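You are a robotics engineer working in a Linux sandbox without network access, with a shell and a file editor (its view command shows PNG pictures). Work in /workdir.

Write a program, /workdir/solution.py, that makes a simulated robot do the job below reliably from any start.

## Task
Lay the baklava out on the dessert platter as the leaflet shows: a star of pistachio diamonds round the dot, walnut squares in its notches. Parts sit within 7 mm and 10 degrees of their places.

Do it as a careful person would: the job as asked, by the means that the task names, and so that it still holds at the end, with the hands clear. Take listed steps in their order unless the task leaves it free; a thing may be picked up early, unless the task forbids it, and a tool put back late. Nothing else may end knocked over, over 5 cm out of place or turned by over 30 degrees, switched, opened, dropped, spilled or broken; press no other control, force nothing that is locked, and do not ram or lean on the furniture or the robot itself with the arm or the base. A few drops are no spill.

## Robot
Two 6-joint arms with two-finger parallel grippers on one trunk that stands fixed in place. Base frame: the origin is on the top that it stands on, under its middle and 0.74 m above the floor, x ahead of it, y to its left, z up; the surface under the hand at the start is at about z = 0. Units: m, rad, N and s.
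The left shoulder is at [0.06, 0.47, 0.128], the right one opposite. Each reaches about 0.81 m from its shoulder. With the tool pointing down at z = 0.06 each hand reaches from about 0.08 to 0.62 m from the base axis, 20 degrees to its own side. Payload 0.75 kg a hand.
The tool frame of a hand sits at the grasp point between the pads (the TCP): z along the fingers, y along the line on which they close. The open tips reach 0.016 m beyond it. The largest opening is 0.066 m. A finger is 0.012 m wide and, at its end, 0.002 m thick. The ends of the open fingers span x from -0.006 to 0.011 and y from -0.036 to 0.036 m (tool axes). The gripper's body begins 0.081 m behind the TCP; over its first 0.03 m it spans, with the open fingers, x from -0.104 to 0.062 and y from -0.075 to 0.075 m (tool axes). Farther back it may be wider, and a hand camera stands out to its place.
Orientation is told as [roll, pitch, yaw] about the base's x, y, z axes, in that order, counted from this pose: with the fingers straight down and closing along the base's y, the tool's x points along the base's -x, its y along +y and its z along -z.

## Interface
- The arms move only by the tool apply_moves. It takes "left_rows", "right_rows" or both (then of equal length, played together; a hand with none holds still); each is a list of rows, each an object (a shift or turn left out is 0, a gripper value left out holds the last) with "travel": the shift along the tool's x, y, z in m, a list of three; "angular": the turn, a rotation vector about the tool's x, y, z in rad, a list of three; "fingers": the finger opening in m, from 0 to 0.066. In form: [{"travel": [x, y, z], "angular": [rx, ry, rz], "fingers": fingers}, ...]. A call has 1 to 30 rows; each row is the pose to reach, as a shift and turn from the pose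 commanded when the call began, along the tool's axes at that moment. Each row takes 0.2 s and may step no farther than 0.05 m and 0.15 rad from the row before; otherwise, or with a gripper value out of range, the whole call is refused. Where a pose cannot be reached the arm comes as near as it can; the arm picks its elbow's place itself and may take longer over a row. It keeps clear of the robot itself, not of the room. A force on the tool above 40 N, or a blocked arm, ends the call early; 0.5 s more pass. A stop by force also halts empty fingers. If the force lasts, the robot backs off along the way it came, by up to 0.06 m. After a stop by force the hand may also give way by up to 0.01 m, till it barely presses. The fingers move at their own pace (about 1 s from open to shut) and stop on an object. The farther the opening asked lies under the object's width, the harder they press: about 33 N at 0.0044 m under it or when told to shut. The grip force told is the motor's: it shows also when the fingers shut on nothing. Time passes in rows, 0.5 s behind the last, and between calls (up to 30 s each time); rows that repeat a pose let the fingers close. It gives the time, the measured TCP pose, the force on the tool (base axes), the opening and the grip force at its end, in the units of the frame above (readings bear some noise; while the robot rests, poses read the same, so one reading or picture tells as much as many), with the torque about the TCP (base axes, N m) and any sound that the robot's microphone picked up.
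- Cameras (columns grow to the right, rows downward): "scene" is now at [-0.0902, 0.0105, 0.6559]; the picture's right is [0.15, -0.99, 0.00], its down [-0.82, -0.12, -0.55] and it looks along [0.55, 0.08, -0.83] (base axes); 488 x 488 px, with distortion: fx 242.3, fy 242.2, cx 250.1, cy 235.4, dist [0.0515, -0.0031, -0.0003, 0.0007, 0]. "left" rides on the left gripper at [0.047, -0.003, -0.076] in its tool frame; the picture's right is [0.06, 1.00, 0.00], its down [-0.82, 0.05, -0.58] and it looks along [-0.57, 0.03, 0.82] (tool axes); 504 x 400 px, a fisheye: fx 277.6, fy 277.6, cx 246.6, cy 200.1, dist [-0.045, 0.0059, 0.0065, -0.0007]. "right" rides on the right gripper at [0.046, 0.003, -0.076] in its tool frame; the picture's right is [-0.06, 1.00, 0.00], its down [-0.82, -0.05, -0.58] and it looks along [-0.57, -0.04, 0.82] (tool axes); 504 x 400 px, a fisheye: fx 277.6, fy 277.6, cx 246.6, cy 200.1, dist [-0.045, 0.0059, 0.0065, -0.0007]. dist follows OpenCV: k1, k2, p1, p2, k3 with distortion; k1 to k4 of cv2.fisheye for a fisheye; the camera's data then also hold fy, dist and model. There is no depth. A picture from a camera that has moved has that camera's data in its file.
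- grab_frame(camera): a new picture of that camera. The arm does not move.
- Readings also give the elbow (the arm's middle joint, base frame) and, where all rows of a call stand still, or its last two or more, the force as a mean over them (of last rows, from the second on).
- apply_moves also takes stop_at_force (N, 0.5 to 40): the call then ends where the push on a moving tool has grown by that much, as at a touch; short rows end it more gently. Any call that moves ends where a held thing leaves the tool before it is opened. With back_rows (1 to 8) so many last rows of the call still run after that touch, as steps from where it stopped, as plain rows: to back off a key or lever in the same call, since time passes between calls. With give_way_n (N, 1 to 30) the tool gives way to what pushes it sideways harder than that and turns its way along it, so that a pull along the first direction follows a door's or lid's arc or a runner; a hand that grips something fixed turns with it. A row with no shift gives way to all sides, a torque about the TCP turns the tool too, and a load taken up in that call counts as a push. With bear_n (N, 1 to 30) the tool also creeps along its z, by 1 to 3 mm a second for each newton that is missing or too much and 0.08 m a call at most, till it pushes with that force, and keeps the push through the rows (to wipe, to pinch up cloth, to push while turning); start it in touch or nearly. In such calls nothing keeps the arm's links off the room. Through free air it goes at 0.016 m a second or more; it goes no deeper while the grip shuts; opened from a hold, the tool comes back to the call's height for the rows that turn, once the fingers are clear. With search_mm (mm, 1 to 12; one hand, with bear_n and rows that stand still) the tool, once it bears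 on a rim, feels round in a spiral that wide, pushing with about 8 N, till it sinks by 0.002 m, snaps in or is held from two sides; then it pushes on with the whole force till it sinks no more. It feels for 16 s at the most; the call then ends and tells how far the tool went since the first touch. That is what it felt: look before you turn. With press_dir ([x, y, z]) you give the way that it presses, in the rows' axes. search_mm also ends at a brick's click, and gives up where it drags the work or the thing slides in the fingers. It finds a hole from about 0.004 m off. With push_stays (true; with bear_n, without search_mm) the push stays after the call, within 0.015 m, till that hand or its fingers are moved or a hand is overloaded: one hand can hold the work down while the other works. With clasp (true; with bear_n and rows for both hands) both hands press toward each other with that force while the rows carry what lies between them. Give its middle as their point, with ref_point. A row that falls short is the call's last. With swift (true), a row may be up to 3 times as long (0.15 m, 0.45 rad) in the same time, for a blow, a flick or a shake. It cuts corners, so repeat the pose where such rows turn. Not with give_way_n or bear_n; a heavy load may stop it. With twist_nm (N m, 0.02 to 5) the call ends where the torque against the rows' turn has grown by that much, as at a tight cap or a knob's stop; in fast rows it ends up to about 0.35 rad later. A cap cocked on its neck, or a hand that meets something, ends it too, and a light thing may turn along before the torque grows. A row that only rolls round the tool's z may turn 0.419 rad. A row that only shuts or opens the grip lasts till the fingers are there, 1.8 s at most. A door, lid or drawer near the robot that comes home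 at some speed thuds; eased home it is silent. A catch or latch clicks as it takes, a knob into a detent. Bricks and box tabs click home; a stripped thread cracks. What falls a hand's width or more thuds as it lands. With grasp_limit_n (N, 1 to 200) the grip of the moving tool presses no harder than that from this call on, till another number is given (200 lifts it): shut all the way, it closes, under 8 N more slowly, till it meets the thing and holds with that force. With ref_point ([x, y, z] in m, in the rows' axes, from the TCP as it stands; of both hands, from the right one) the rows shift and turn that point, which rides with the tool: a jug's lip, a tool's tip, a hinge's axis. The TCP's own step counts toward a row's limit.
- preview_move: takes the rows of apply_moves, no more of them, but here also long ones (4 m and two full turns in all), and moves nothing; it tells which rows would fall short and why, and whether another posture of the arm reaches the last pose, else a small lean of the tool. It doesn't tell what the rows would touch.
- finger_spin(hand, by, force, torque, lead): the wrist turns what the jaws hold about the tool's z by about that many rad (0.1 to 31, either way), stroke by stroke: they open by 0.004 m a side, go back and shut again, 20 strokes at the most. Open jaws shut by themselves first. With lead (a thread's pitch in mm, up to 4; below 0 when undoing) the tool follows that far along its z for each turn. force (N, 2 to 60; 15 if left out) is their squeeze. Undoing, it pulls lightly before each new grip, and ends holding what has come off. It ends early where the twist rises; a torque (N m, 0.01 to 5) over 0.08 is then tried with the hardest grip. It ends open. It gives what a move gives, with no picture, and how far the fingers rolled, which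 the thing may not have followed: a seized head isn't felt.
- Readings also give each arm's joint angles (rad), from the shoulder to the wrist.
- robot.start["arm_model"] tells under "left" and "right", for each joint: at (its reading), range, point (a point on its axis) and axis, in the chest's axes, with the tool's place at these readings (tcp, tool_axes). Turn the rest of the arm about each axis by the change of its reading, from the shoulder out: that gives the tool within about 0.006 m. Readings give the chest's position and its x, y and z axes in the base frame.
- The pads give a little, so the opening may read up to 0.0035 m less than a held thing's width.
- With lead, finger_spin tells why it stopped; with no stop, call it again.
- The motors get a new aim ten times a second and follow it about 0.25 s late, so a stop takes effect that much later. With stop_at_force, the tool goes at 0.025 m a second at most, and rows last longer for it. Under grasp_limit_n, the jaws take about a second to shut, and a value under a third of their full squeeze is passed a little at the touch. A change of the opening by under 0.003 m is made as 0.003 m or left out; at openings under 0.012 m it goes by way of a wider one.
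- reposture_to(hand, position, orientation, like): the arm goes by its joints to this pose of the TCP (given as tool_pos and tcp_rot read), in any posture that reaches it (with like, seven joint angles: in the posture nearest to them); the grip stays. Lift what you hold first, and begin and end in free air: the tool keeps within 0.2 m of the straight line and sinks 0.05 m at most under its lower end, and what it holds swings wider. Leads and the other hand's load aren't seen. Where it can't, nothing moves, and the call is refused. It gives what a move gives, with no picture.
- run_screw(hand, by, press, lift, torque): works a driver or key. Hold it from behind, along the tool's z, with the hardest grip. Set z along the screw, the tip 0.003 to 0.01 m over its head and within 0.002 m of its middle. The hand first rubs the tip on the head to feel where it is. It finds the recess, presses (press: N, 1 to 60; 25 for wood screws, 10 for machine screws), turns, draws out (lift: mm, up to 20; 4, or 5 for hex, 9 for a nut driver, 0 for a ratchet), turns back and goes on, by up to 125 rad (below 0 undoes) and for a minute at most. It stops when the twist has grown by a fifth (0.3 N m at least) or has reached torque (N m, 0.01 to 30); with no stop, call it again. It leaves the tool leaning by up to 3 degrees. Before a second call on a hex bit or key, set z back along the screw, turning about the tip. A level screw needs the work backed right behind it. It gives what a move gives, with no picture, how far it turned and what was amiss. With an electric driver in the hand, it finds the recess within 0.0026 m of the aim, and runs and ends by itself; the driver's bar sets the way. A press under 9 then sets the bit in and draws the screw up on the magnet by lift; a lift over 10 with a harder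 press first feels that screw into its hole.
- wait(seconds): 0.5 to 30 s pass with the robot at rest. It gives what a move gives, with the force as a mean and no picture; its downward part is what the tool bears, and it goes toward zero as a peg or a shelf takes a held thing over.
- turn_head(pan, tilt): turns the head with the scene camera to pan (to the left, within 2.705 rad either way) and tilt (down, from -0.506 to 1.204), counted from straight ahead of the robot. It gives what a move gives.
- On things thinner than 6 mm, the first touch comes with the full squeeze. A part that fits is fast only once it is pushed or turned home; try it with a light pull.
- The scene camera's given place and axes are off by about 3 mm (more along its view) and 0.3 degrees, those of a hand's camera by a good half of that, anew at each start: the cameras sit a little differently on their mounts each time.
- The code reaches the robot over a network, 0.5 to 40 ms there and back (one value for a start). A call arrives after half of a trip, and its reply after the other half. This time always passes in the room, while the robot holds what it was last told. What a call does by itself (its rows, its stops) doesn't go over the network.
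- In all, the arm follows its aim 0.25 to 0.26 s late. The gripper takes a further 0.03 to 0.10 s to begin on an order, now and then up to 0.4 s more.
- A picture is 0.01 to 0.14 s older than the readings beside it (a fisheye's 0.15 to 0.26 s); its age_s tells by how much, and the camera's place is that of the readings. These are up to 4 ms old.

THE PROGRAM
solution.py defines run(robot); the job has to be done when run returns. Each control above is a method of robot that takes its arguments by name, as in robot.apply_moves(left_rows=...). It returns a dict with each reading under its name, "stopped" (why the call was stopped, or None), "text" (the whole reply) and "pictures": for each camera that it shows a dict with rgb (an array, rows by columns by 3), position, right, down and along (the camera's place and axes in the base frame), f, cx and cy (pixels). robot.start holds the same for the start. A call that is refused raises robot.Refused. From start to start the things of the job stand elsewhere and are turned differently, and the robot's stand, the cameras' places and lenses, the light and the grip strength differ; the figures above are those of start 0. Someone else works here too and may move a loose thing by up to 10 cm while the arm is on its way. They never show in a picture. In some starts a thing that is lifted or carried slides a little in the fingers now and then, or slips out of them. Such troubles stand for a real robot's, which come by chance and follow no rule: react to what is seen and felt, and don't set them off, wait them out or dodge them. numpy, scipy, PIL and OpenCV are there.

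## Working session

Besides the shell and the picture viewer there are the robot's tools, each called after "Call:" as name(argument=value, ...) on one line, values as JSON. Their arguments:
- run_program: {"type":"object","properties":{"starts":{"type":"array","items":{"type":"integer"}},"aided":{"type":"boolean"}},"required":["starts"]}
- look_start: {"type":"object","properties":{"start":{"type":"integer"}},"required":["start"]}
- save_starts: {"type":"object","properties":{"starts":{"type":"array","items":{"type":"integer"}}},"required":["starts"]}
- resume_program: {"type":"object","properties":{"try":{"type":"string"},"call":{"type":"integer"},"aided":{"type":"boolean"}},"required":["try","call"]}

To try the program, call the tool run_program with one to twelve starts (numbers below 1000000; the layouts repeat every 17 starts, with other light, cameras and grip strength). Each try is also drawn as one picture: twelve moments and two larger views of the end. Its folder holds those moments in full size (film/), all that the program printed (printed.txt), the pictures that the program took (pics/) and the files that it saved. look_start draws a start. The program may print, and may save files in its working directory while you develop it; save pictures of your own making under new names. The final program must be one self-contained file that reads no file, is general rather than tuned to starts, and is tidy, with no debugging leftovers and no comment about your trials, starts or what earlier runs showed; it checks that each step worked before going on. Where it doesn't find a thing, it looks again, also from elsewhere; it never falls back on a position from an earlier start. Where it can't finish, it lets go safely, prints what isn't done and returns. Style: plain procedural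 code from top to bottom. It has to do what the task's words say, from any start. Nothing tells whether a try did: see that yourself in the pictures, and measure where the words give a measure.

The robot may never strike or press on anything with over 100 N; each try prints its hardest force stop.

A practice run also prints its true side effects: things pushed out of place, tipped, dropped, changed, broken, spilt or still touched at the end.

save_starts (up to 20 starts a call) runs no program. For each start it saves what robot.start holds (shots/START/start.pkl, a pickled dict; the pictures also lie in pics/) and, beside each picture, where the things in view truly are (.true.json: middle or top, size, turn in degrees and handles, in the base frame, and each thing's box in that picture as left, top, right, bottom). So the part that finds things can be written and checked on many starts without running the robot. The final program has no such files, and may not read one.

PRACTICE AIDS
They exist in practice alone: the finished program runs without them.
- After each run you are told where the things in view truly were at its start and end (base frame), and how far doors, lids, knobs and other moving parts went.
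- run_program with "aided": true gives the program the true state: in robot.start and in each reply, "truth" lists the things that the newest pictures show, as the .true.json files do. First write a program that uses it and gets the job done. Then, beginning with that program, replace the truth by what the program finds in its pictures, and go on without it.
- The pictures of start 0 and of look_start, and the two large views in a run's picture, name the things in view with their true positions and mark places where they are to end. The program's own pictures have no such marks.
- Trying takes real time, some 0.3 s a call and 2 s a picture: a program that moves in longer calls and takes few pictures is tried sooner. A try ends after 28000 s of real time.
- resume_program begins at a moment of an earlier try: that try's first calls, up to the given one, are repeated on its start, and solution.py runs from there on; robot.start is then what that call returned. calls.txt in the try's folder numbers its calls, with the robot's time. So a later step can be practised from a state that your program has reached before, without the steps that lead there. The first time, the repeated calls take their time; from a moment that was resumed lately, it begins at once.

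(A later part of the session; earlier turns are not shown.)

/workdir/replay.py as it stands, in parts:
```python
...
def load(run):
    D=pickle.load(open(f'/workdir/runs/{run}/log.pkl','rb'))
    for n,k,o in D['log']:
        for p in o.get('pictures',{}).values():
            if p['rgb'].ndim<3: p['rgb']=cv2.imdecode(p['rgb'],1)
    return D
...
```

```bash
cd /workdir && cat src/c_see.py
```

```text
# ---------------------------------------------------------------- pictures

def camera_pose(picture):
    frame = pose(picture["position"])
    axes = np.array([picture["right"], picture["down"], picture["along"]]).T
    frame[:3, :3] = Rotation.from_matrix(axes).as_matrix()
    return frame


def make_view(picture, eye):
    """A picture with its lens and pose, and the channels that the measurements work on."""
    rgb = np.asarray(picture["rgb"], np.float32)
    red, blue = rgb[..., 0], rgb[..., 2]
    lens = np.array([[picture["f"], 0, picture["cx"]], [0, picture["fy"], picture["cy"]], [0, 0, 1]])
    clear = np.zeros(red.shape, np.uint8)
    clear[2:-2, 2:-2] = 1
    return {"eye": eye, "lens": lens, "dist": np.array(picture["dist"], float),
            "fisheye": picture["model"] == "fisheye", "inside": clear.copy(), "clear": clear,
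            "red": red, "blue": blue, "golden": (red - blue) / (red + 10)}


def without_lines(image):
    """The image with its thin dark lines painted over."""
    return cv2.morphologyEx(image, cv2.MORPH_CLOSE, cv2.getStructuringElement(cv2.MORPH_ELLIPSE, (13, 13)))


def project(view, points):
    """Pixels of points that are given in the camera's frame."""
    across = norm(points[..., :2], axis=-1, keepdims=True) + 1e-12
    angle = np.arctan2(across, points[..., 2:])
    if view["fisheye"]:
        radius, terms = np.minimum(angle, 1.4), view["dist"]
    else:
        radius, terms = np.tan(np.minimum(angle, 1.1)), view["dist"][[0, 1, 4]]
    radius = radius * np.polyval([*terms[::-1], 1], radius ** 2)
    return points[..., :2] / across * radius * np.diag(view["lens"])[:2] + view["lens"][:2, 2]


def pixels_of(view, frame, points):
    return project(view, apply(inv(view["eye"]) @ frame, points))


def sample(image, pixels):
    return map_coordinates(image, [pixels[..., 1], pixels[..., 0]], order=1, output=np.float32)


def cover(view, pixels):
    """Marks a polygon of the picture as hidden."""
    polygon = [np.round(pixels).astype(np.int32)]
    cv2.fillPoly(view["clear"], polygon, 0)
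    cv2.polylines(view["clear"], polygon, True, 0, 3)


def finger_outline(opening):
    """One finger's silhouette in the tool frame, from its knuckle over its tip to its root."""
    points = [(22, 90, -30), (17.3, 17.4, -25), (12.9, 9, -4), (8.82, 1.2, 15.45), (8.82, 0, 15.45),
              (-1.26, 0, 15.45), (-6.04, 0.8, -4), (-20, 5, -60), (-20, 90, -76)]
    return np.array(points) / 1000 + [0, opening / 2, 0]


def hand_view(arm, picture):
    view = make_view(picture, tool_pose(arm) @ arm["mount"])
    points = finger_outline(arm["opening"])
    dense = np.linspace(points, np.roll(points, -1, 0), 8, axis=1).reshape(-1, 3)
    for side in (1, -1):
        cover(view, pixels_of(view, tool_pose(arm), dense * [1, side, 1]))
    return view


def look(robot, arm):
    return hand_view(arm, robot.grab_frame(camera=arm["name"])["pictures"][arm["name"]])


def from_above(view, image, frame, half, step):
    """The image laid onto the frame's xy plane (rows along x), and where that shows something."""
    ticks = np.arange(-round(half / step), round(half / step) + 1) * step
    points = np.stack(np.broadcast_arrays(ticks[:, None], ticks, 0.0), -1)
    pixels = pixels_of(view, frame, points).astype(np.float32)
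    flat = cv2.remap(image, pixels[..., 0], pixels[..., 1], cv2.INTER_LINEAR)
    clear = cv2.remap(view["clear"], pixels[..., 0], pixels[..., 1], cv2.INTER_NEAREST)
    return flat, clear.astype(np.float32), ticks


def in_sight(view, frame, points):
    return sample(view["clear"], pixels_of(view, frame, points)) > 0.99


def find_marks(view, image, frame, points, normals, window, least, order):
    """Looks along each normal for the strongest fall (order 1) or ridge (order 0) of the image.

    Gives the lines of sight to them in the camera's frame, and which of them are strong enough."""
    offsets = np.linspace(-window, window, 81)
    spots = apply(inv(view["eye"]) @ frame, points[:, None] + offsets[:, None] * normals[:, None])
    pixels = project(view, spots)
    per_pixel = 80 / np.median(norm(pixels[:, -1] - pixels[:, 0], axis=1))
    strength = gaussian_filter1d(sample(image, pixels), 0.7 * per_pixel, order=order, mode="nearest")
    strength *= (-per_pixel) ** order * (sample(view["clear"], pixels) > 0.99)
    best, rows = strength.argmax(1), np.arange(len(points))
    beside = np.minimum(strength[rows, np.maximum(best - 1, 0)], strength[rows, np.minimum(best + 1, 80)])
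    return unit(spots[rows, best]), (beside > least) & (best > 2) & (best < 78)


def align(view, frame, points, normals, sights, weights, prior, spread, slack):
    """Moves the frame until its edge points lie on the lines of sight, held to the prior by spread.

    Gives the frame and each point's miss; misses beyond slack count less and less."""
    tangents = np.cross(normals, [0, 0, 1])
    stiffness = 1 / np.square(spread)
    for _ in range(5):
        eye = inv(frame) @ view["eye"]
        across = unit(np.cross(sights @ eye[:3, :3].T, tangents))
        miss = (across * (points - eye[:3, 3])).sum(1)
        slopes = np.c_[across, np.cross(points, across)]
        weighted = slopes.T * weights / (1 + (miss / slack) ** 2) / 0.0005 ** 2
        away = inv(prior) @ frame
        step = -np.linalg.solve(weighted @ slopes + np.diag(stiffness),
                                weighted @ miss + stiffness * np.r_[away[:3, 3], turn_of(away)])
        frame = frame @ pose(step[:3], step[3:])
    return frame, abs(miss)


def pixel_size(view, frame):
    return norm(view["eye"][:3, 3] - frame[:3, 3]) / view["lens"][0, 0]


def calibrate_mount(arm, picture):
    """Finds where the camera really sits from the outlines of the fingers before a bright ground."""
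    points = finger_outline(arm["opening"])
    edges = [points[pair, :] * [1, side, 1] for side in (1, -1) for pair in ([2, 3], [4, 5], [5, 6])]
    mount = arm["mount"].copy()
    for window in (9, 6, 4, 2.5, 2):
        view = make_view(picture, mount)
        light = np.log(np.maximum(view["red"], view["blue"]) + 40)
        offsets = np.linspace(-window, window, 81)
        slopes, misses = [], []
        for (first, last), side in zip(edges, np.repeat([1, -1], 3)):
            spots = first + np.linspace(0.2, 0.85, 12)[:, None] * (last - first)
            pixels = pixels_of(view, pose(), spots)
            outward = unit((pixels[-1] - pixels[0])[::-1] * [-side, side])
            profile = sample(light, pixels[:, None] + offsets[:, None] * outward)
            step = gaussian_filter1d(profile, 28 / window, order=1, mode="nearest") * 40 / window
            moved = [pixels_of(view, pose(-0.001 * axis), spots) for axis in np.eye(3)]
            good = step.max(1) > 0.08
            slopes.append(((np.array(moved) - pixels) @ outward).T[good])
            misses.append(offsets[step.argmax(1)][good])
        slopes, misses, shift = np.vstack(slopes), np.concatenate(misses), np.zeros(3)
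        so_far = (mount - arm["mount"])[:3, 3] * 1000
        for _ in range(8):
            weighted = slopes.T / (1 + ((misses - slopes @ shift) / (window / 4)) ** 2)
            shift = np.linalg.solve(weighted @ slopes + 0.05 * np.eye(3), weighted @ misses - 0.05 * so_far)
        mount[:3, 3] += shift / 1000
    if (abs(misses - slopes @ shift) < 0.5).sum() < 40:
        return False
    arm["mount"] = mount
    return True


# ---------------------------------------------------------------- pieces

def piece_template(kind, yaw, step):
    """Weights of a band inside and a band outside a top's outline."""
    ticks = np.arange(-round(0.044 / step), round(0.044 / step) + 1) * step
    normals = apply(level(0, 0, 0, yaw), face_normals(kind))
    beyond = (ticks[:, None, None] * normals[:, 0] + ticks[:, None] * normals[:, 1]).max(-1)
    beyond -= width_of(kind) / 2
    inside = np.exp(-0.5 * (beyond / step + 2.2) ** 2 / 1.2 ** 2)
    outside = np.exp(-0.5 * (beyond / step - 1.5) ** 2 / 0.9 ** 2)
    return (inside / inside.sum()).astype(np.float32), (outside / outside.sum()).astype(np.float32)


def match_pieces(view, plane, half, kinds, step=0.001):
    """Rough poses of the tops that lie in this plane, the clearest first."""
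    golden, clear, ticks = from_above(view, view["golden"], plane, half, step)
    golden *= clear
    found = []
    for kind in kinds:
        yaws = np.arange(0, SYMMETRY[kind] - 0.01, np.radians(6))
        scores = []
        for yaw in yaws:
            means = []
            for band in piece_template(kind, yaw, step):
                shown = cv2.filter2D(clear, -1, band, borderType=cv2.BORDER_CONSTANT)
                means.append(cv2.filter2D(golden, -1, band, borderType=cv2.BORDER_CONSTANT) / (shown + 1e-3))
            scores.append((means[0] - means[1]) * shown * (shown > 0.55) * (means[0] > 0.45))
        best, score = np.argmax(scores, 0), np.max(scores, 0)
        peaks = (score == cv2.dilate(score, np.ones((15, 15), np.uint8))) & (score > 0.09)
        for row, column in np.argwhere(peaks):
            frame = plane @ level(ticks[row], ticks[column], 0, yaws[best[row, column]])
            found.append({"kind": kind, "pose": frame, "score": score[row, column]})
    return sorted(found, key=lambda piece: -piece["score"])


def fit_piece(view, piece, spread):
    """Fits a piece's top to its four edges. None if they don't bear it out."""
    ends = corners(piece["kind"])
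    shares = np.linspace(0.12, 0.88, 16)[:, None]
    points = np.vstack([a + shares * (b - a) for a, b in zip(ends, np.roll(ends, -1, 0))])
    normals = np.repeat(face_normals(piece["kind"]), 16, 0)
    frame, pixel = piece["pose"], pixel_size(view, piece["pose"])
    for window, slack in ((0.003, 2.0), (0.002, 1.0), (0.001, 0.5)):
        sights, good = find_marks(view, view["golden"], frame, points, normals, window + pixel, 0.02, 1)
        frame, miss = align(view, frame, points, normals, sights, good, piece["pose"], spread, slack * pixel)
    support = (good & (miss < 0.0002 + 0.6 * pixel)).reshape(4, 16).mean(1)
    shown = in_sight(view, frame, points + 2 * pixel * normals).mean()
    if support.mean() < max(0.5, 0.7 * shown) or np.sort(support)[1] < 0.3:
        return None
    return {"kind": piece["kind"], "pose": frame, "support": support.mean()}


def find_pieces(view, plane, half, spread, kinds=tuple(HALF_DIAGONALS)):
    """The pieces whose tops lie in this plane, to within the spread (m and rad, in six axes)."""
    pieces = []
    for rough in match_pieces(view, plane, half, kinds):
        if all(gap(outline(rough), outline(piece)) > -0.004 for piece in pieces):
            piece = fit_piece(view, rough, spread)
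            if piece:
                pieces.append(piece)
    return pieces


def follow(view, piece, spread):
    """Finds a known piece again near its last pose."""
    found = find_pieces(dict(view, clear=view["inside"]), piece["pose"], 0.075, spread, [piece["kind"]])
    nearest = min(found, key=lambda other: apart(other["pose"], piece["pose"]), default=None)
    if nearest is None or apart(nearest["pose"], piece["pose"]) > 0.025:
        return None
    return {"kind": piece["kind"], "pose": turned_like(piece["kind"], nearest["pose"], piece["pose"])}


# ---------------------------------------------------------------- platter

def match_platter(view, near, half):
    """The likeliest pose of the platter's white disc within half of a pose."""
    step = 0.002
    plane = level(*near[:2, 3], FLOOR_Z + RIM_RISE)
    white = np.log(view["blue"] + 20)
    white, clear, ticks = from_above(view, white, plane, half + 0.16, step)
    white = cv2.GaussianBlur(cv2.morphologyEx(white, cv2.MORPH_CLOSE, np.ones((5, 5), np.uint8)), (0, 0), 1.0)
    rise_x, rise_y = np.gradient(white)
    scale = cv2.erode(clear, np.ones((5, 5), np.uint8)) / np.maximum(np.hypot(rise_x, rise_y), 0.12)
    x, y = np.mgrid[-82:83, -82:83] * step
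    radius = np.hypot(x, y) + 1e-9
    band = np.exp(-0.5 * ((radius - RIM_RADIUS) / 0.003) ** 2) / radius
    votes = -sum(cv2.filter2D(rise * scale, -1, band * along, borderType=cv2.BORDER_CONSTANT)
                 for rise, along in ((rise_x, x), (rise_y, y)))
    row, column = np.unravel_index(votes.argmax(), votes.shape)
    return level(near[0, 3] + ticks[row], near[1, 3] + ticks[column], FLOOR_Z, yaw_of(near))


def fit_platter(view, rough, spread):
    """Fits the platter to its outer edge and its blue ring. None if they don't bear it out."""
    ways = circle(180)
    rim, ring = ways * RIM_RADIUS + [0, 0, RIM_RISE], ways * RING_RADIUS
    ground = without_lines(view["red"])
    plain = cv2.dilate(view["golden"], np.ones((5, 5), np.uint8)) < 0.42
    ink = (1 - view["red"] / (ground + 1)) * plain * (ground > 70)
    white = np.log(without_lines(view["blue"]) + 60)
    frame, pixel = rough, pixel_size(view, rough)
    for window, slack in ((0.012, 6.0), (0.009, 3.0), (0.006, 2.0), (0.004, 1.0), (0.002, 0.7)):
        to_rim, on_rim = find_marks(view, white, frame, rim, ways, window + pixel, 0.06, 1)
        to_ring, on_ring = find_marks(view, ink, frame, ring, ways, window + pixel, 0.12, 0)
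        from_within = ways @ (inv(frame) @ view["eye"])[:3, 3] < RIM_RADIUS
        good = np.r_[on_rim & from_within, on_ring & (window < 0.008)]
        frame, miss = align(view, frame, np.vstack([rim, ring]), np.vstack([ways, ways]),
                            np.vstack([to_rim, to_ring]), good * 0.5, rough, spread, slack * pixel)
    on_rim, on_ring = (good & (miss < 0.0003 + 0.6 * pixel)).reshape(2, -1).sum(1)
    shown = (from_within & in_sight(view, frame, rim)).sum()
    return frame if on_rim >= max(20, 0.55 * shown) and on_rim + on_ring >= 45 else None


def rim_turn(view, platter):
    """By how much the platter is turned from this pose, going by the pattern on its rim."""
    radii = (0.129 + 0.001 * np.arange(16))[:, None, None]
    pixels = pixels_of(view, platter, circle(896) * radii + (0.005 + 0.3 * (radii - 0.138)) * [0, 0, 1])
    shown = ((sample(view["clear"], pixels) > 0.99) & (sample(view["golden"], pixels) < 0.4)).all(0)
    shown = minimum_filter1d(shown, 17, mode="wrap")
    if shown.mean() < 0.04:
        return 0.0
    band = sample(view["red"], pixels)
    waves = np.fft.rfft((band / (uniform_filter1d(band, 16, mode="wrap") + 1) - 1) * shown) / shown.sum()
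    fine, coarse = (waves[:, count] @ RIM_WAVES[count].conj() for count in (56, 32))
    if abs(fine) < 0.012:
        return 0.0
    turns = (np.arange(-3, 4) * 2 * np.pi - np.angle(fine)) / 56
    return turns[np.argmax((coarse * np.exp(32j * turns)).real / 0.03 - (turns / 0.14) ** 2)]


def measure_platter(arm, view, world, spread):
    """Finds the platter in a hand's picture. As it lies level at a known height, it also shows how far
    the hand truly leans and hangs from its readings; the arm and the view are set right by that."""
    platter = fit_platter(view, match_platter(view, world["platter"], 0.12), spread)
    if platter is None:
        platter = fit_platter(view, world["platter"], spread)
    if platter is None:
        return False
    in_camera = inv(view["eye"]) @ platter
    arm["tilt"] += apply(level(0, 0, 0, -azimuth(arm, arm["read"])), np.cross(platter[:3, 2], [0, 0, 1]))
    arm["drop"] += (tool_pose(arm) @ arm["mount"] @ in_camera)[2, 3] - FLOOR_Z
    view["eye"] = tool_pose(arm) @ arm["mount"]
    platter = level(*(view["eye"] @ in_camera)[:2, 3], FLOOR_Z, yaw_of(world["platter"]))
    world["platter"] = platter @ level(0, 0, 0, rim_turn(view, platter))
    return True


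def pieces_on_platter(view, world):
    """The pieces that stand on the platter, in its frame."""
    tops = raised(world["platter"], PIECE_HEIGHT)
    pieces = find_pieces(view, tops, 0.17, ON_LEVEL)
    return [dict(piece, pose=inv(world["platter"]) @ piece["pose"]) for piece in pieces
            if apart(piece["pose"], tops) < 0.14]
```

```bash
cd /workdir && cat src/d_plan.py src/e_job.py
```

```text
# ---------------------------------------------------------------- planning

def spot(kind, radius, direction, turn=0.0):
    """A piece's pose on the platter, in the platter's frame."""
    frame = level(0, 0, 0, np.radians(direction)) @ level(radius, 0, PIECE_HEIGHT, np.radians(turn))
    return {"kind": kind, "pose": frame}


def places():
    return [dict(spot(kind, radius, direction), step=step)
            for step, (kind, radius, directions) in enumerate(STEPS) for direction in directions]


def handover_spots(kind):
    """Spots in the star's notches where a piece can wait, askew, for the other hand."""
    return [spot(kind, radius, 22.5 + 45 * notch, turn) for notch in range(8)
            for radius, turn in {"pistachio": [(0.095, 90), (0.08, 90)], "walnut": [(0.093, 45)]}[kind]]


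def in_base(world, piece):
    return dict(piece, pose=world["platter"] @ piece["pose"])


def off_place(piece, place):
    """How far (m) and by how much (rad) a piece lies off a place."""
    turn = wrap(yaw_of(piece["pose"]) - yaw_of(place["pose"]), SYMMETRY[place["kind"]])
    return apart(piece["pose"], place["pose"]), abs(turn)


def fills(piece, place):
    distance, turn = off_place(piece, place)
    return piece["kind"] == place["kind"] and distance < 0.0055 and turn < np.radians(7)


def grasp_pose(kind, face, lean):
    """The tool's pose in the piece's frame: the pads on this face and the opposite one, at their middle."""
    normal = face_normals(kind)[face]
    facing = level(0, 0, -GRIP_DEPTH / 2, np.arctan2(normal[1], normal[0]) - np.pi / 2)
    return facing @ pose(turn=(0, -lean, 0)) @ TOOL_DOWN @ pose((-PAD_X, 0, GRIP_DEPTH / 2 - TIP_Z))


def finger_prints(piece, grasp, play):
    """The room that the two fingers take beside a piece, as high as its neighbours' tops."""
    near, far = width_of(piece["kind"]) / 2, width_of(piece["kind"]) / 2 + play + FINGER_THICKNESS
    along, across = np.cross(grasp[:3, 1], [0, 0, 1]), grasp[:3, 1] * [1, 1, 0]
    return [apply(piece["pose"], [x * along + side * y * across for x, y in
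                                  ((-0.007, near), (0.007, near), (0.007, far), (-0.007, far))])[:, :2]
            for side in (1, -1)]


def finger_room(piece, grasp, others, shifts=np.zeros(2)):
    """How far the fingers can open on either side of a piece before they meet another."""
    room = np.full(shifts.shape[:-1], 0.02)
    for other in others:
        if apart(other["pose"], piece["pose"]) < 0.08:
            for finger in finger_prints(piece, grasp, 0.0):
                room = np.minimum(room, gap(finger, outline(other), shifts))
    return room


def body_room(piece, others, shifts=np.zeros(2)):
    room = np.full(shifts.shape[:-1], 0.02)
    for other in others:
        room = np.minimum(room, gap(outline(piece), outline(other), shifts))
    return room


def eased(place, grasp, others):
    """The place, shifted just enough to leave room for the piece and the fingers, and what that costs."""
    shifts = np.mgrid[-16:17, -16:17].reshape(2, -1).T * 0.00025
    shifts = shifts[norm(shifts, axis=1) <= 0.004]
    lack = (np.maximum(0.003 - body_room(place, others, shifts), 0) ** 2
            + np.maximum(RELEASE_PLAY + 0.0003 - finger_room(place, grasp, others, shifts), 0) ** 2)
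    cost = np.sqrt(norm(shifts, axis=1) ** 2 + 12 * lack)
    return dict(place, pose=pose((*shifts[cost.argmin()], 0)) @ place["pose"]), cost.min()


def reach_cost(arm, tool, spare):
    """Infinite where the hand can't both hover over this pose and come down to it."""
    if not (in_reach(arm, tool, spare) and in_reach(arm, raised(tool, CARRY_HEIGHT), spare)):
        return np.inf
    return 0.1 * abs(roll_of(arm, tool)) + 20 * max(norm(wrist_offset(arm, tool)) - 0.56, 0)


def best_landing(arm, world, place, grasp, others, spare):
    """The best way round to set a piece that is held so down at a place: (cost, the piece's pose)."""
    options = []
    for turn in np.arange(0, 2 * np.pi - 0.01, SYMMETRY[place["kind"]]):
        turned = dict(place, pose=place["pose"] @ level(0, 0, 0, turn))
        cost = reach_cost(arm, world["platter"] @ turned["pose"] @ grasp, spare)
        if cost < np.inf:
            cost += 250 * eased(turned, grasp, others)[1]
        options.append((cost, turned))
    return min(options, key=lambda option: option[0])


def best_grasp(arm, world, piece, around, place, others):
    """The best grasp with which this arm takes a piece (among those around it) to a place (among the
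    others): (cost, grasp)."""
    options = [(np.inf, None)]
    for lean in LEANS:
        for face in range(4):
            grasp = grasp_pose(piece["kind"], face, lean)
            cost = 4 * abs(lean) + reach_cost(arm, piece["pose"] @ grasp, 0.006)
            if cost < min(option[0] for option in options):
                cost += 200 * max(0.004 - finger_room(piece, grasp, around), 0)
                options.append((cost + best_landing(arm, world, place, grasp, others, 0.006)[0], grasp))
    return min(options, key=lambda option: option[0])


def free_spots(kind, others, place):
    """The handover spots that are free, and clear of the place that is to be filled."""
    return [waiting for waiting in handover_spots(kind) if body_room(waiting, [*others, place]) > 0.002]


def plan_move(arms, world, piece, around, place, others):
    """How a piece gets on its way to a place: (arm, grasp, where it is set down), or None.

    If no arm reaches both, one sets it down on the platter where the other can take it on."""
    direct = [(*best_grasp(arm, world, piece, around, place, others), arm) for arm in arms]
    cost, grasp, arm = min(direct, key=lambda option: option[0])
    if cost < np.inf:
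        return arm, grasp, place
    options = [(np.inf, None)]
    beside = [in_base(world, other) for other in others]
    for giver, taker in (arms, arms[::-1]):
        for waiting in free_spots(piece["kind"], others, place):
            cost, grasp = best_grasp(giver, world, piece, around, waiting, others)
            if cost < min(option[0] for option in options):
                cost += best_grasp(taker, world, in_base(world, waiting), beside, place, others)[0]
                options.append((cost, (giver, grasp, waiting)))
    return min(options, key=lambda option: option[0])[1]


# ---------------------------------------------------------------- looking round

def take_turn(robot, arms, arm):
    for other in arms:
        if other is not arm:
            park(robot, other)


def nearest_arm(arms, frame):
    return min(arms, key=lambda arm: norm(frame[:2, 3] - arm["shoulder"][:2]))


def face(robot, arms, arm, target, distance=0.29, swing=0.0):
    """Points the hand's camera at a target from this distance, as steeply as the arm reaches."""
    take_turn(robot, arms, arm)
    way = target[:2, 3] - arm["shoulder"][:2]
    ahead = arm["mount"][:3, 3] + distance * np.array([-np.sin(0.3), 0, np.cos(0.3)])
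    for lean in np.radians(np.arange(0, 37, 4)):
        goal = (level(*target[:3, 3], np.arctan2(way[1], way[0])) @ pose(turn=(0, -lean, 0))
                @ level(0, 0, 0, swing) @ TOOL_DOWN @ pose(-ahead))
        if in_reach(arm, goal, 0.015):
            return travel(robot, arm, goal, opening=None if arm["holding"] else FULL_OPENING)
    return False


def scene_view(robot, arms):
    take_turn(robot, arms, None)
    picture = robot.grab_frame(camera="scene")["pictures"]["scene"]
    return make_view(picture, camera_pose(picture))


def spot_platter(robot, arms, world):
    table = level(0.35, 0, 0, yaw_of(world["platter"]))
    world["platter"] = match_platter(scene_view(robot, arms), table, 0.3)


def calibrate(robot, arms, arm, world):
    """Learns the camera's place on the hand and the hand's true lean, over the white platter."""
    for swing in (0.0, 0.0, 0.6, -0.6):
        if face(robot, arms, arm, world["platter"], 0.22, swing):
            picture = robot.grab_frame(camera=arm["name"])["pictures"][arm["name"]]
            if calibrate_mount(arm, picture) and measure_platter(arm, hand_view(arm, picture), world, UNKNOWN):
                return True
        spot_platter(robot, arms, world)
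    return False


def view_platter(robot, arms, arm, world):
    """A measured picture of the whole platter, or None."""
    for swing in (0.0, 0.0, 0.5, -0.5):
        aimed = world["platter"]
        if face(robot, arms, arm, aimed, swing=swing):
            view = look(robot, arm)
            if measure_platter(arm, view, world, UNKNOWN):
                if apart(aimed, world["platter"]) < 0.025:
                    return view
                continue
        spot_platter(robot, arms, world)
        if not arm["holding"]:
            arm = nearest_arm(arms, world["platter"])
    return None


def survey(robot, arms, arm, world):
    """Notes what lies on the platter."""
    view = view_platter(robot, arms, arm, world)
    if view:
        world["laid"] = pieces_on_platter(view, world)
    return view is not None


def off_platter(world, pieces):
    return [piece for piece in pieces if apart(piece["pose"], world["platter"]) > 0.14]


def scene_leads(robot, arms, kind):
    """Where the scene camera shows something like a piece; what looks most like this kind comes first."""
    leads = []
    for lead in match_pieces(scene_view(robot, arms), level(0.3, 0, TRAY_TOPS), 0.64, HALF_DIAGONALS, 0.002):
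        if all(apart(lead["pose"], other["pose"]) > 0.03 for other in leads):
            leads.append(lead)
    return sorted(leads, key=lambda lead: -lead["score"] * (2 if lead["kind"] == kind else 1))


def find_supply(robot, arms, world, kind):
    """A piece of this kind that lies off the platter, and its neighbours.

    Looks first where such pieces were last seen, then wherever the scene camera shows something like
    one. A piece counts only when two views agree on it, which rules out the leaflet's drawings."""
    for from_scene in (False, True):
        leads = off_platter(world, scene_leads(robot, arms, kind) if from_scene else world["supply"][kind])
        for _ in range(14 if from_scene else 3):
            if not leads:
                break
            target = level(*leads[0]["pose"][:2, 3], TRAY_TOPS)
            arm = nearest_arm(arms, target)
            seen = []
            if norm(target[:2, 3] - arm["shoulder"][:2]) < 0.66 and face(robot, arms, arm, target):
                seen = find_pieces(look(robot, arm), target, 0.17, NEARLY_LEVEL)
            wanted = [piece for piece in off_platter(world, seen) if piece["kind"] == kind]
            wanted.sort(key=lambda piece: apart(piece["pose"], world["platter"]))
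            for piece in wanted:
                if any(apart(piece["pose"], lead["pose"]) < 0.025 for lead in leads):
                    world["supply"][kind] = [other for other in wanted if other is not piece] + [
                        lead for lead in leads if not from_scene and not near_any(lead, seen)]
                    return piece, [other for other in seen if other is not piece]
            leads = wanted + [lead for lead in leads[1:] if not near_any(lead, seen)]
    return None, []


def near_any(piece, others):
    return any(apart(piece["pose"], other["pose"]) < 0.03 for other in others)


# ---------------------------------------------------------------- handling

def over(arm, goal):
    """The goal, at the height that the tool has now."""
    return raised(goal, tool_pose(arm)[2, 3] - goal[2, 3])


def holds(arm, kind):
    arm["holding"] = abs(arm["opening"] - width_of(kind)) < 0.004
    return arm["holding"]


def let_go(robot, arm, kind):
    """Opens just clear of the piece and draws the fingers straight up."""
    set_fingers(robot, arm, max(width_of(kind), arm["opening"]) + 2 * RELEASE_PLAY)
    arm["holding"] = False
    rise(robot, arm, CARRY_HEIGHT)


def pick(robot, arm, piece, grasp, around):
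    """Takes a piece by two opposite faces and lifts it. Gives the tool's pose at the grip, or None."""
    kind = piece["kind"]
    play = np.clip(finger_room(piece, grasp, around) - 0.001, RELEASE_PLAY, 0.007)
    path, within = [raised(piece["pose"] @ grasp, CARRY_HEIGHT)], 0.006
    for _ in range(6):
        if not settle(robot, arm, *path, within=within, opening=width_of(kind) + 2 * play):
            break
        piece = follow(look(robot, arm), piece, NEARLY_LEVEL)
        if piece is None:
            break
        goal = piece["pose"] @ grasp
        aside, above = apart(goal, tool_pose(arm)), tool_pose(arm)[2, 3] - goal[2, 3]
        if above < 0.005 and aside < 0.004:
            if max(aside, abs(above)) > 0.0013 and not settle(robot, arm, goal):
                break
            if set_fingers(robot, arm, 0.0) and holds(arm, kind):
                return goal if rise(robot, arm, CARRY_HEIGHT) and holds(arm, kind) else None
            let_go(robot, arm, kind)
            return None
        if above < 0.008 and aside > play:
            path = [raised(tool_pose(arm), 0.025), raised(goal, 0.025)]
        elif above > 0.02 and (play < 0.005 or aside > 0.015):
            path, within = [raised(goal, 0.025), raised(goal, 0.014)], 0.0012
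        else:
            path, within = [raised(goal, min(above, 0.02)), goal], 0.003
    rise(robot, arm, CARRY_HEIGHT)
    return None


def cover_piece(view, piece):
    top = corners(piece["kind"]) * 1.05
    pixels = pixels_of(view, piece["pose"], np.vstack([top, top - [0, 0, PIECE_HEIGHT]]))
    cover(view, cv2.convexHull(pixels.astype(np.float32))[:, 0])


def choose_landing(arm, world, place, grasp):
    """The place, the right way round for this grasp; if it is blocked or out of reach, a free spot."""
    others = world["laid"]
    cost, landing = best_landing(arm, world, place, grasp, others, 0.0)
    if cost < np.inf and body_room(eased(landing, grasp, others)[0], others) > 0.0008:
        return landing
    options = [best_landing(arm, world, waiting, grasp, others, 0.003)
               for waiting in free_spots(place["kind"], others, place)]
    cost, landing = min(options, key=lambda option: option[0], default=(np.inf, None))
    return landing if cost < np.inf else None


def put_down(robot, arms, arm, world, place, grasp):
    """Carries the held piece over its place and lowers it by sight. Tells whether it stands there."""
    kind, measured, landing = place["kind"], False, None
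    for attempt in range(12):
        landing = landing or choose_landing(arm, world, place, grasp)
        if landing is None:
            return False
        goal = world["platter"] @ eased(landing, grasp, world["laid"])[0]["pose"] @ grasp
        aside, above = apart(goal, tool_pose(arm)), tool_pose(arm)[2, 3] - goal[2, 3]
        if measured and aside < 0.0012 + 0.0001 * attempt and above < 0.0013:
            return True
        if not measured or aside > 0.012:
            done = above > 0.7 * CARRY_HEIGHT or rise(robot, arm, CARRY_HEIGHT - above)
            done = done and settle(robot, arm, raised(goal, CARRY_HEIGHT), within=0.005)
        elif above > 0.02:
            done = settle(robot, arm, raised(goal, 0.033), raised(goal, 0.012), within=0.002)
        else:
            done = aside < 0.0012 or settle(robot, arm, over(arm, goal))
            done = done and settle(robot, arm, raised(goal, -0.0004))
        if not holds(arm, kind):
            return False
        view = look(robot, arm)
        held = follow(view, {"kind": kind, "pose": tool_pose(arm) @ inv(grasp)}, IN_HAND)
        if held:
            grasp = inv(held["pose"]) @ tool_pose(arm)
        cover_piece(view, {"kind": kind, "pose": tool_pose(arm) @ inv(grasp)})
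        measured = measure_platter(arm, view, world, NEARLY_LEVEL)
        if not measured:
            rise(robot, arm, CARRY_HEIGHT)
            if view_platter(robot, arms, arm, world) is None:
                return False
        elif (tool_pose(arm) @ inv(grasp))[2, 3] > FLOOR_Z + 2 * PIECE_HEIGHT:
            seen = pieces_on_platter(view, world)
            world["laid"] = seen + [piece for piece in world["laid"] if body_room(piece, seen) > -0.004]
            landing = None
        if not done:
            landing = None
    return False


def put_back(robot, arm, kind, grip):
    """Sets the held piece down where it was taken."""
    rise(robot, arm, CARRY_HEIGHT / 2)
    settle(robot, arm, raised(grip, CARRY_HEIGHT), grip)
    let_go(robot, arm, kind)


# ---------------------------------------------------------------- the job

def open_places(world):
    return [place for place in places() if not any(fills(piece, place) for piece in world["laid"])]


def strays(world):
    return [piece for piece in world["laid"] if not any(fills(piece, place) for place in places())]


def take_from_platter(world, stray):
    world["laid"] = [piece for piece in world["laid"] if piece is not stray]
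    return in_base(world, stray), [in_base(world, piece) for piece in world["laid"]]


def next_move(robot, arms, world):
    """The piece to move next, its neighbours and its place. Pieces that lie just off their places come
    first, then the leaflet's steps in order, each from the far side to the near one."""
    todo = open_places(world)
    for place in todo:
        for stray in strays(world):
            distance, turn = off_place(stray, place)
            if stray["kind"] == place["kind"] and distance < 0.013 and turn < 0.5:
                return *take_from_platter(world, stray), place
    todo = [place for place in todo if place["step"] == todo[0]["step"]]
    waiting = [stray for stray in strays(world) if stray["kind"] == todo[0]["kind"]]
    if waiting:
        piece, around = take_from_platter(world, waiting[0])
    else:
        piece, around = find_supply(robot, arms, world, todo[0]["kind"])
        if piece is None:
            return None, [], None
        world["source"] = piece["pose"]
    return piece, around, max(todo, key=lambda place: apart(in_base(world, place)["pose"], world["source"]))


def run(robot):
    arms = [make_arm(robot, name) for name in ("left", "right")]
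    world = {"platter": level(0, 0, 0), "source": level(0, 0, 0), "laid": [],
             "supply": {kind: [] for kind in HALF_DIAGONALS}}
    for arm in arms:
        set_aim(robot, arm, park_pose(arm))
        arm["parked"] = True
    spot_platter(robot, arms, world)
    for arm in arms[::-1]:
        if not calibrate(robot, arms, arm, world):
            print("not calibrated")
    for _ in range(32):
        if not survey(robot, arms, arm, world):
            print("no platter")
            break
        if not open_places(world):
            break
        piece, around, place = next_move(robot, arms, world)
        if piece is None:
            print("no supply")
            break
        plan = plan_move(arms, world, piece, around, place, world["laid"])
        if plan is None:
            print("no plan")
            break
        arm, grasp, landing = plan
        take_turn(robot, arms, arm)
        grip = pick(robot, arm, piece, grasp, around)
        if grip is not None and put_down(robot, arms, arm, world, landing, grasp):
            let_go(robot, arm, piece["kind"])
        elif arm["holding"]:
            put_back(robot, arm, piece["kind"], grip)
    take_turn(robot, arms, None)
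```

```bash
cd /workdir && cat src/z_dev.py build.sh ed.py replay.py views.py show.py
```

```text
# ================= dev only =================
import pickle as _pk, time as _tm, traceback as _tb
_LOG=[]; _EV=[]; _T=[0.0]
def _ev(*a):
    s=' '.join(str(x) for x in a); _EV.append((len(_LOG),s))
def print(*a,**k):
    _ev('PRINT',*a); __builtins__['print'](*a,**k) if isinstance(__builtins__,dict) else __builtins__.print(*a,**k)
class _Proxy:
    def __init__(s,r): s.r=r; s.start=r.start
    def __getattr__(s,n):
        def f(**k):
            o=getattr(s.r,n)(**k); _LOG.append((n,k,o)); _T[0]=o.get('time_s',_T[0]); return o
        return f
def _mm(T): return np.round(T[:3,3]*1000,1).tolist()
def _wrap(name,fmt):
    g=globals(); f=g[name]
    def w(*a,**k):
        o=f(*a,**k)
        try:
            t=fmt(o,*a,**k)
            if t: _ev(name,t)
        except Exception as e: _ev(name,'fmt error',repr(e))
        return o
    g[name]=w
def _deg(v): return np.round(np.degrees(v),1).tolist()
def _f_travel(o,robot,arm,*goals,**k):
    m=tool_pose(arm)
    return f"{arm['name']} {o} goal {_mm(goals[-1])} err {np.round((m-goals[-1])[:3,3]*1000,1).tolist()} rot {_deg(turn_of(m@inv(goals[-1])))} w {arm['opening']} t {_T[0]}"
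_wrap('travel',_f_travel)
_wrap('recover',lambda o,r,arm:arm['name'])
_wrap('set_fingers',lambda o,r,arm,op:f"{op:.4f} -> {arm['opening']} at {_mm(tool_pose(arm))}")
_wrap('calibrate_mount',lambda o,arm,p:f"{arm['name']} {o} {_mm(arm['mount'])}")
_wrap('measure_platter',lambda o,arm,v,w,s:f"{arm['name']} {o} {_mm(w['platter'])} yaw {np.degrees(yaw_of(w['platter'])):.1f} tilt {_deg(arm['tilt'][:2])} drop {arm['drop']*1000:.1f}")
_wrap('follow',lambda o,v,p,s:'None' if o is None else f"{_mm(o['pose'])} moved {np.round((o['pose']-p['pose'])[:3,3]*1000,1).tolist()} rot {_deg(turn_of(o['pose']@inv(p['pose'])))} n {_deg(o['pose'][:2,2])}")
def _laid(w):
    out=[]
    for p in w['laid']:
        d,t=min((off_place(p,pl) for pl in places() if pl['kind']==p['kind']))
        out.append(f"{p['kind'][0]}{np.degrees(np.arctan2(p['pose'][1,3],p['pose'][0,3]))%360:.0f}:{d*1000:.1f}/{np.degrees(t):.0f}")
    return f"n={len(out)} yaw {np.degrees(yaw_of(w['platter'])):.1f} "+' '.join(sorted(out))
_W={}
def _f_survey(o,r,arms,arm,w):
    _W['w']=w; _W['arms']=arms; return f"{o} {_laid(w)}"
_wrap('survey',_f_survey)
_wrap('find_supply',lambda o,r,a,w,k:f"{k} {None if o[0] is None else _mm(o[0]['pose'])} around {len(o[1])}")
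_wrap('plan_move',lambda o,arms,w,p,ar,pl,ot:'None' if o is None else f"{o[0]['name']} lean {np.degrees(np.arcsin(o[1][2,0])):.0f} place {_mm(pl['pose'])} {'direct' if o[2] is pl else 'via '+str(_mm(o[2]['pose']))}")
_wrap('pick',lambda o,*a:str(o is not None))
_wrap('put_down',lambda o,*a:str(o))
_run=run
def run(robot):
    t0=_tm.process_time()
    try: _run(_Proxy(robot))
    except Exception: print(_tb.format_exc())
    for n,k,o in _LOG:
        for p in o.get('pictures',{}).values(): p['rgb']=cv2.imencode('.png',p['rgb'])[1] if not globals().get('_REPLAY') else p['rgb']
    if not globals().get('_REPLAY'): _pk.dump(dict(start=robot.start,log=_LOG),open('log.pkl','wb'))
    open(globals().get('_REPLAY') or 'events.txt','w').write('\n'.join(f'{i} {s}' for i,s in _EV)+'\n')
    print('calls',len(_LOG),'pics',sum(n=='grab_frame' for n,_,_ in _LOG),'sim',_T[0],'cpu',round(_tm.process_time()-t0),'stops',[(i+1,o['stopped'][:40]) for i,(_,_,o) in enumerate(_LOG) if o.get('stopped')])
    if _W: print(_laid(_W['w']))
#!/bin/bash
cd /workdir/src
if [ "$1" = final ]; then cat a_base.py b_move.py c_see.py d_plan.py e_job.py > ../solution.py; else cat a_base.py b_move.py c_see.py d_plan.py e_job.py z_dev.py > ../solution.py; fi
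python3 -m py_compile ../solution.py && wc -l ../solution.py
def sub(f,a,b):
    f='/workdir/src/'+f; s=open(f).read(); assert s.count(a)==1,(f,a,s.count(a)); open(f,'w').write(s.replace(a,b))
def between(f,a,b,new):
    f='/workdir/src/'+f; s=open(f).read(); i=s.index(a); j=s.index(b,i) if b else len(s); open(f,'w').write(s[:i]+new+s[j:])
"""replay.py RUN : runs the present source against the logged replies (as long as the calls are of the same kind)."""
import pickle,sys,cv2,numpy as np
def load(run):
    D=pickle.load(open(f'/workdir/runs/{run}/log.pkl','rb'))
    for n,k,o in D['log']:
        for p in o.get('pictures',{}).values():
            if p['rgb'].ndim<3: p['rgb']=cv2.imdecode(p['rgb'],1)
    return D
def source(dev=False):
    return ''.join(open(f'/workdir/src/{n}.py').read() for n in ('a_base','b_move','c_see','d_plan','e_job')+(('z_dev',) if dev else ()))
class Fake:
    def __init__(s,D): s.start=D['start']; s.log=D['log']; s.i=0
    def __getattr__(s,n):
        def f(**k):
            m,_,o=s.log[s.i]; s.i+=1
            if m!=n: raise RuntimeError(f'call {s.i}: wanted {n}, log has {m}')
            return o
        return f
if __name__=='__main__':
    g={'_REPLAY':'/workdir/v/events.txt'}; exec(compile(source(True),'solution.py','exec'),g); g['run'](Fake(load(sys.argv[1])))
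"""collect(run): replays a log and gives every hand view with the state at that time."""
from replay import *
import copy
def views(run,g):
    D=load(run); rb=Fake(D); arms={h:g['make_arm'](rb,h) for h in ('left','right')}; out=[]; done=set()
    w={'platter':g['level'](*D['start']['truth'][0]['centre'][:2],0.008) if 'truth' in D['start'] else g['match_platter'](g['make_view'](p:=[o for n,k,o in D['log'] if k.get('camera')=='scene'][0]['pictures']['scene'],g['camera_pose'](p)),g['level'](0.35,0,0),0.3)}
    for i,(n,k,o) in enumerate(D['log']):
        if 'time_s' in o:
            for a in arms.values(): g['note_readings'](a,o)
        elif k['camera']!='scene':
            a=arms[k['camera']]; p=o['pictures'][k['camera']]
            if a['name'] not in done: g['calibrate_mount'](a,p); done.add(a['name'])
            v=g['hand_view'](a,p); near=g['apart'](g['tool_pose'](a),w['platter'])<0.2 and (a['opening']<0.05 or a['read'][2,3]>0.1)
            ok=near and g['apart'](g['tool_pose'](a),w['platter'])<(0.13 if a['read'][2,3]<0.12 else 0.2) and g['measure_platter'](a,v,w,g['UNKNOWN'])
            out.append(dict(i=i+1,arm=copy.deepcopy(a),view=v,ok=ok,platter=w['platter'].copy(),rgb=p['rgb'],truth=o.get('truth')))
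    return out
"""show.py run:call[,call..] ... -> v/a.png montage (raw pictures)"""
import sys,cv2,glob,numpy as np
ims=[]
for a in sys.argv[1:]:
    run,calls=a.split(':')
    for c in calls.split(','):
        f=sorted(glob.glob(f'/workdir/runs/{run}/pics/{int(c):03d}_*.png'))
        im=cv2.resize(cv2.imread(f[0]),(504,400)) if f else np.zeros((400,504,3),'u1')
        ims.append(cv2.putText(im,f'{run[-7:]} {c}',(5,390),0,0.6,(0,255,0),2))
n=4 if len(ims)>6 else 3 if len(ims)>4 else min(len(ims),2); ims+=[0*ims[0]]*(-len(ims)%n)
cv2.imwrite('/workdir/v/a.png',np.vstack([np.hstack(ims[i:i+n]) for i in range(0,len(ims),n)]))
```

```bash
cd /workdir && cat > show.py <<'EOF'
"""show.py run:call[,call..] ... -> v/a.png montage (raw pictures from log.pkl)"""
import sys,cv2,pickle,numpy as np
ims=[]
for a in sys.argv[1:]:
    run,calls=a.split(':')
    L=pickle.load(open(f'/workdir/runs/{run}/log.pkl','rb'))['log']
    for c in calls.split(','):
        i=int(c)-1
        while not L[i][2].get('pictures'): i-=1
        p=list(L[i][2]['pictures'].values())[0]
        im=cv2.resize(cv2.imdecode(p['rgb'],1)[...,::-1].copy(),(504,400))
        ims.append(cv2.putText(im,f'{run[-7:]} {i+1}',(5,390),0,0.6,(0,255,0),2))
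n=4 if len(ims)>6 else 3 if len(ims)>4 else min(len(ims),2); ims+=[0*ims[0]]*(-len(ims)%n)
cv2.imwrite('/workdir/v/a.png',np.vstack([np.hstack(ims[i:i+n]) for i in range(0,len(ims),n)]))
EOF
ls runs; ls -la runs/007_start15 | head -20; for r in 15 2; do echo == $r; grep -E "survey|plan_move|put_down|^[0-9]+ pick" runs/007_start$r/events.txt | head -40 | cut -c1-170; done
```

```text
002_start1
003_start4
004_start15
004_start9
005_start9
006_start9
007_start11
007_start15
007_start2
007_start5
total 60880
drwxr-xr-x  4 agent agent     4096 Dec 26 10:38 .
drwxr-xr-x 12 agent agent     4096 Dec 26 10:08 ..
-rw-r--r--  1 agent agent    16769 Jan  1  1970 calls.txt
-rw-r--r--  1 agent agent    81791 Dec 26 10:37 events.txt
drwxr-xr-x  2 agent agent     4096 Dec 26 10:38 film
-rw-r--r--  1 agent agent  1090411 Jan  1  1970 film.png
-rw-r--r--  1 agent agent 61052380 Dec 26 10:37 log.pkl
drwxr-xr-x  2 agent agent    20480 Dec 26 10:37 pics
-rw-r--r--  1 agent agent      826 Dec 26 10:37 printed.txt
-rw-r--r--  1 agent agent    51980 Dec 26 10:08 solution.py
== 15
10 survey True n=0 yaw -2.4 
14 plan_move left lean -8 place [-0.0, -42.7, 25.6] direct
23 pick True
38 put_down True
42 survey True n=1 yaw -2.2 p268:1.6/0
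44 plan_move left lean 0 place [-42.7, 0.0, 25.6] direct
50 pick True
60 put_down True
64 survey True n=2 yaw -2.4 p181:0.9/0 p268:1.8/0
66 plan_move left lean -8 place [42.7, 0.0, 25.6] direct
72 pick True
88 put_down True
92 survey True n=3 yaw -2.5 p0:0.6/0 p181:1.0/0 p268:2.0/1
94 plan_move left lean 0 place [0.0, 42.7, 25.6] direct
101 pick True
114 put_down True
118 survey True n=3 yaw -2.4 p181:1.0/0 p1:0.9/0 p268:1.9/0
120 plan_move left lean 0 place [0.0, 42.7, 25.6] direct
127 pick True
137 put_down True
141 survey True n=3 yaw -2.3 p181:0.8/0 p1:0.7/0 p268:2.0/1
143 plan_move left lean 0 place [0.0, 42.7, 25.6] direct
150 pick True
162 put_down True
166 survey True n=2 yaw -2.2 p181:0.7/0 p268:2.0/1
168 plan_move left lean -8 place [42.7, 0.0, 25.6] direct
175 pick True
243 put_down False
251 survey True n=5 yaw -2.2 p189:8.5/1 p24:15.7/47 p265:3.9/2 p315:0.8/8 p91:1.8/1
251 plan_move left lean 0 place [-42.7, 0.0, 25.6] direct
263 pick True
275 put_down True
279 survey True n=5 yaw -2.4 p182:1.5/0 p23:15.9/47 p265:3.9/2 p315:0.4/8 p90:2.2/0
279 plan_move right lean 0 place [30.2, -30.2, 25.6] direct
288 pick True
329 put_down False
338 survey True n=5 yaw -0.0 p182:1.2/0 p24:15.7/47 p262:5.8/3 p315:1.9/6 p90:2.1/0
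338 plan_move right lean 0 place [-0.0, -42.7, 25.6] direct
344 pick True
377 put_down True
== 2
10 survey True n=0 yaw -0.9 
14 plan_move left lean -24 place [-0.0, -42.7, 25.6] direct
21 pick True
46 put_down True
50 survey True n=1 yaw -0.9 p270:2.1/1
52 plan_move left lean -24 place [42.7, 0.0, 25.6] direct
57 pick False
59 survey True n=1 yaw -0.9 p270:2.0/1
61 plan_move left lean -8 place [-42.7, 0.0, 25.6] direct
67 pick True
74 put_down True
78 survey True n=2 yaw -1.1 p178:1.9/0 p270:2.0/1
80 plan_move left lean -24 place [42.7, 0.0, 25.6] direct
87 pick True
97 put_down True
101 survey True n=3 yaw -0.8 p177:2.2/1 p270:1.8/1 p360:0.3/0
103 plan_move left lean -8 place [0.0, 42.7, 25.6] direct
110 pick True
118 put_down True
122 survey True n=4 yaw -1.0 p178:2.1/0 p270:1.9/1 p360:0.2/0 p91:0.9/0
124 plan_move left lean -24 place [30.2, -30.2, 25.6] direct
131 pick True
144 put_down True
148 survey True n=5 yaw -1.0 p178:2.0/0 p266:4.2/1 p316:1.0/1 p6:4.6/0 p91:0.9/0
150 plan_move left lean 24 place [-30.2, -30.2, 25.6] direct
156 pick True
192 put_down True
196 survey True n=6 yaw -1.0 p158:16.3/9 p219:5.8/1 p271:6.6/3 p315:0.6/1 p6:4.6/1 p91:0.4/1
196 plan_move right lean 0 place [-0.0, -42.7, 25.6] direct
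204 pick True
214 put_down True
218 survey True n=5 yaw -0.5 p158:16.1/9 p271:0.7/0 p318:3.3/2 p5:3.8/1 p90:0.5/1
218 plan_move right lean 0 place [-42.7, 0.0, 25.6] direct
224 pick True
239 put_down True
243 survey True n=4 yaw -0.5 p183:2.0/1 p319:5.0/5 p5:3.9/1 p90:0.5/2
246 plan_move left lean -24 place [-0.0, -42.7, 25.6] direct
255 pick True
321 put_down False
329 survey True n=5 yaw -0.8 p181:2.0/0 p277:7.0/5 p319:5.9/5 p6:4.4/0 p91:0.5/0
```

```bash
cd /workdir && python3 show.py 007_start15:99,118,141,166 007_start5:147 007_start15:132
```

```text
(no output)
```

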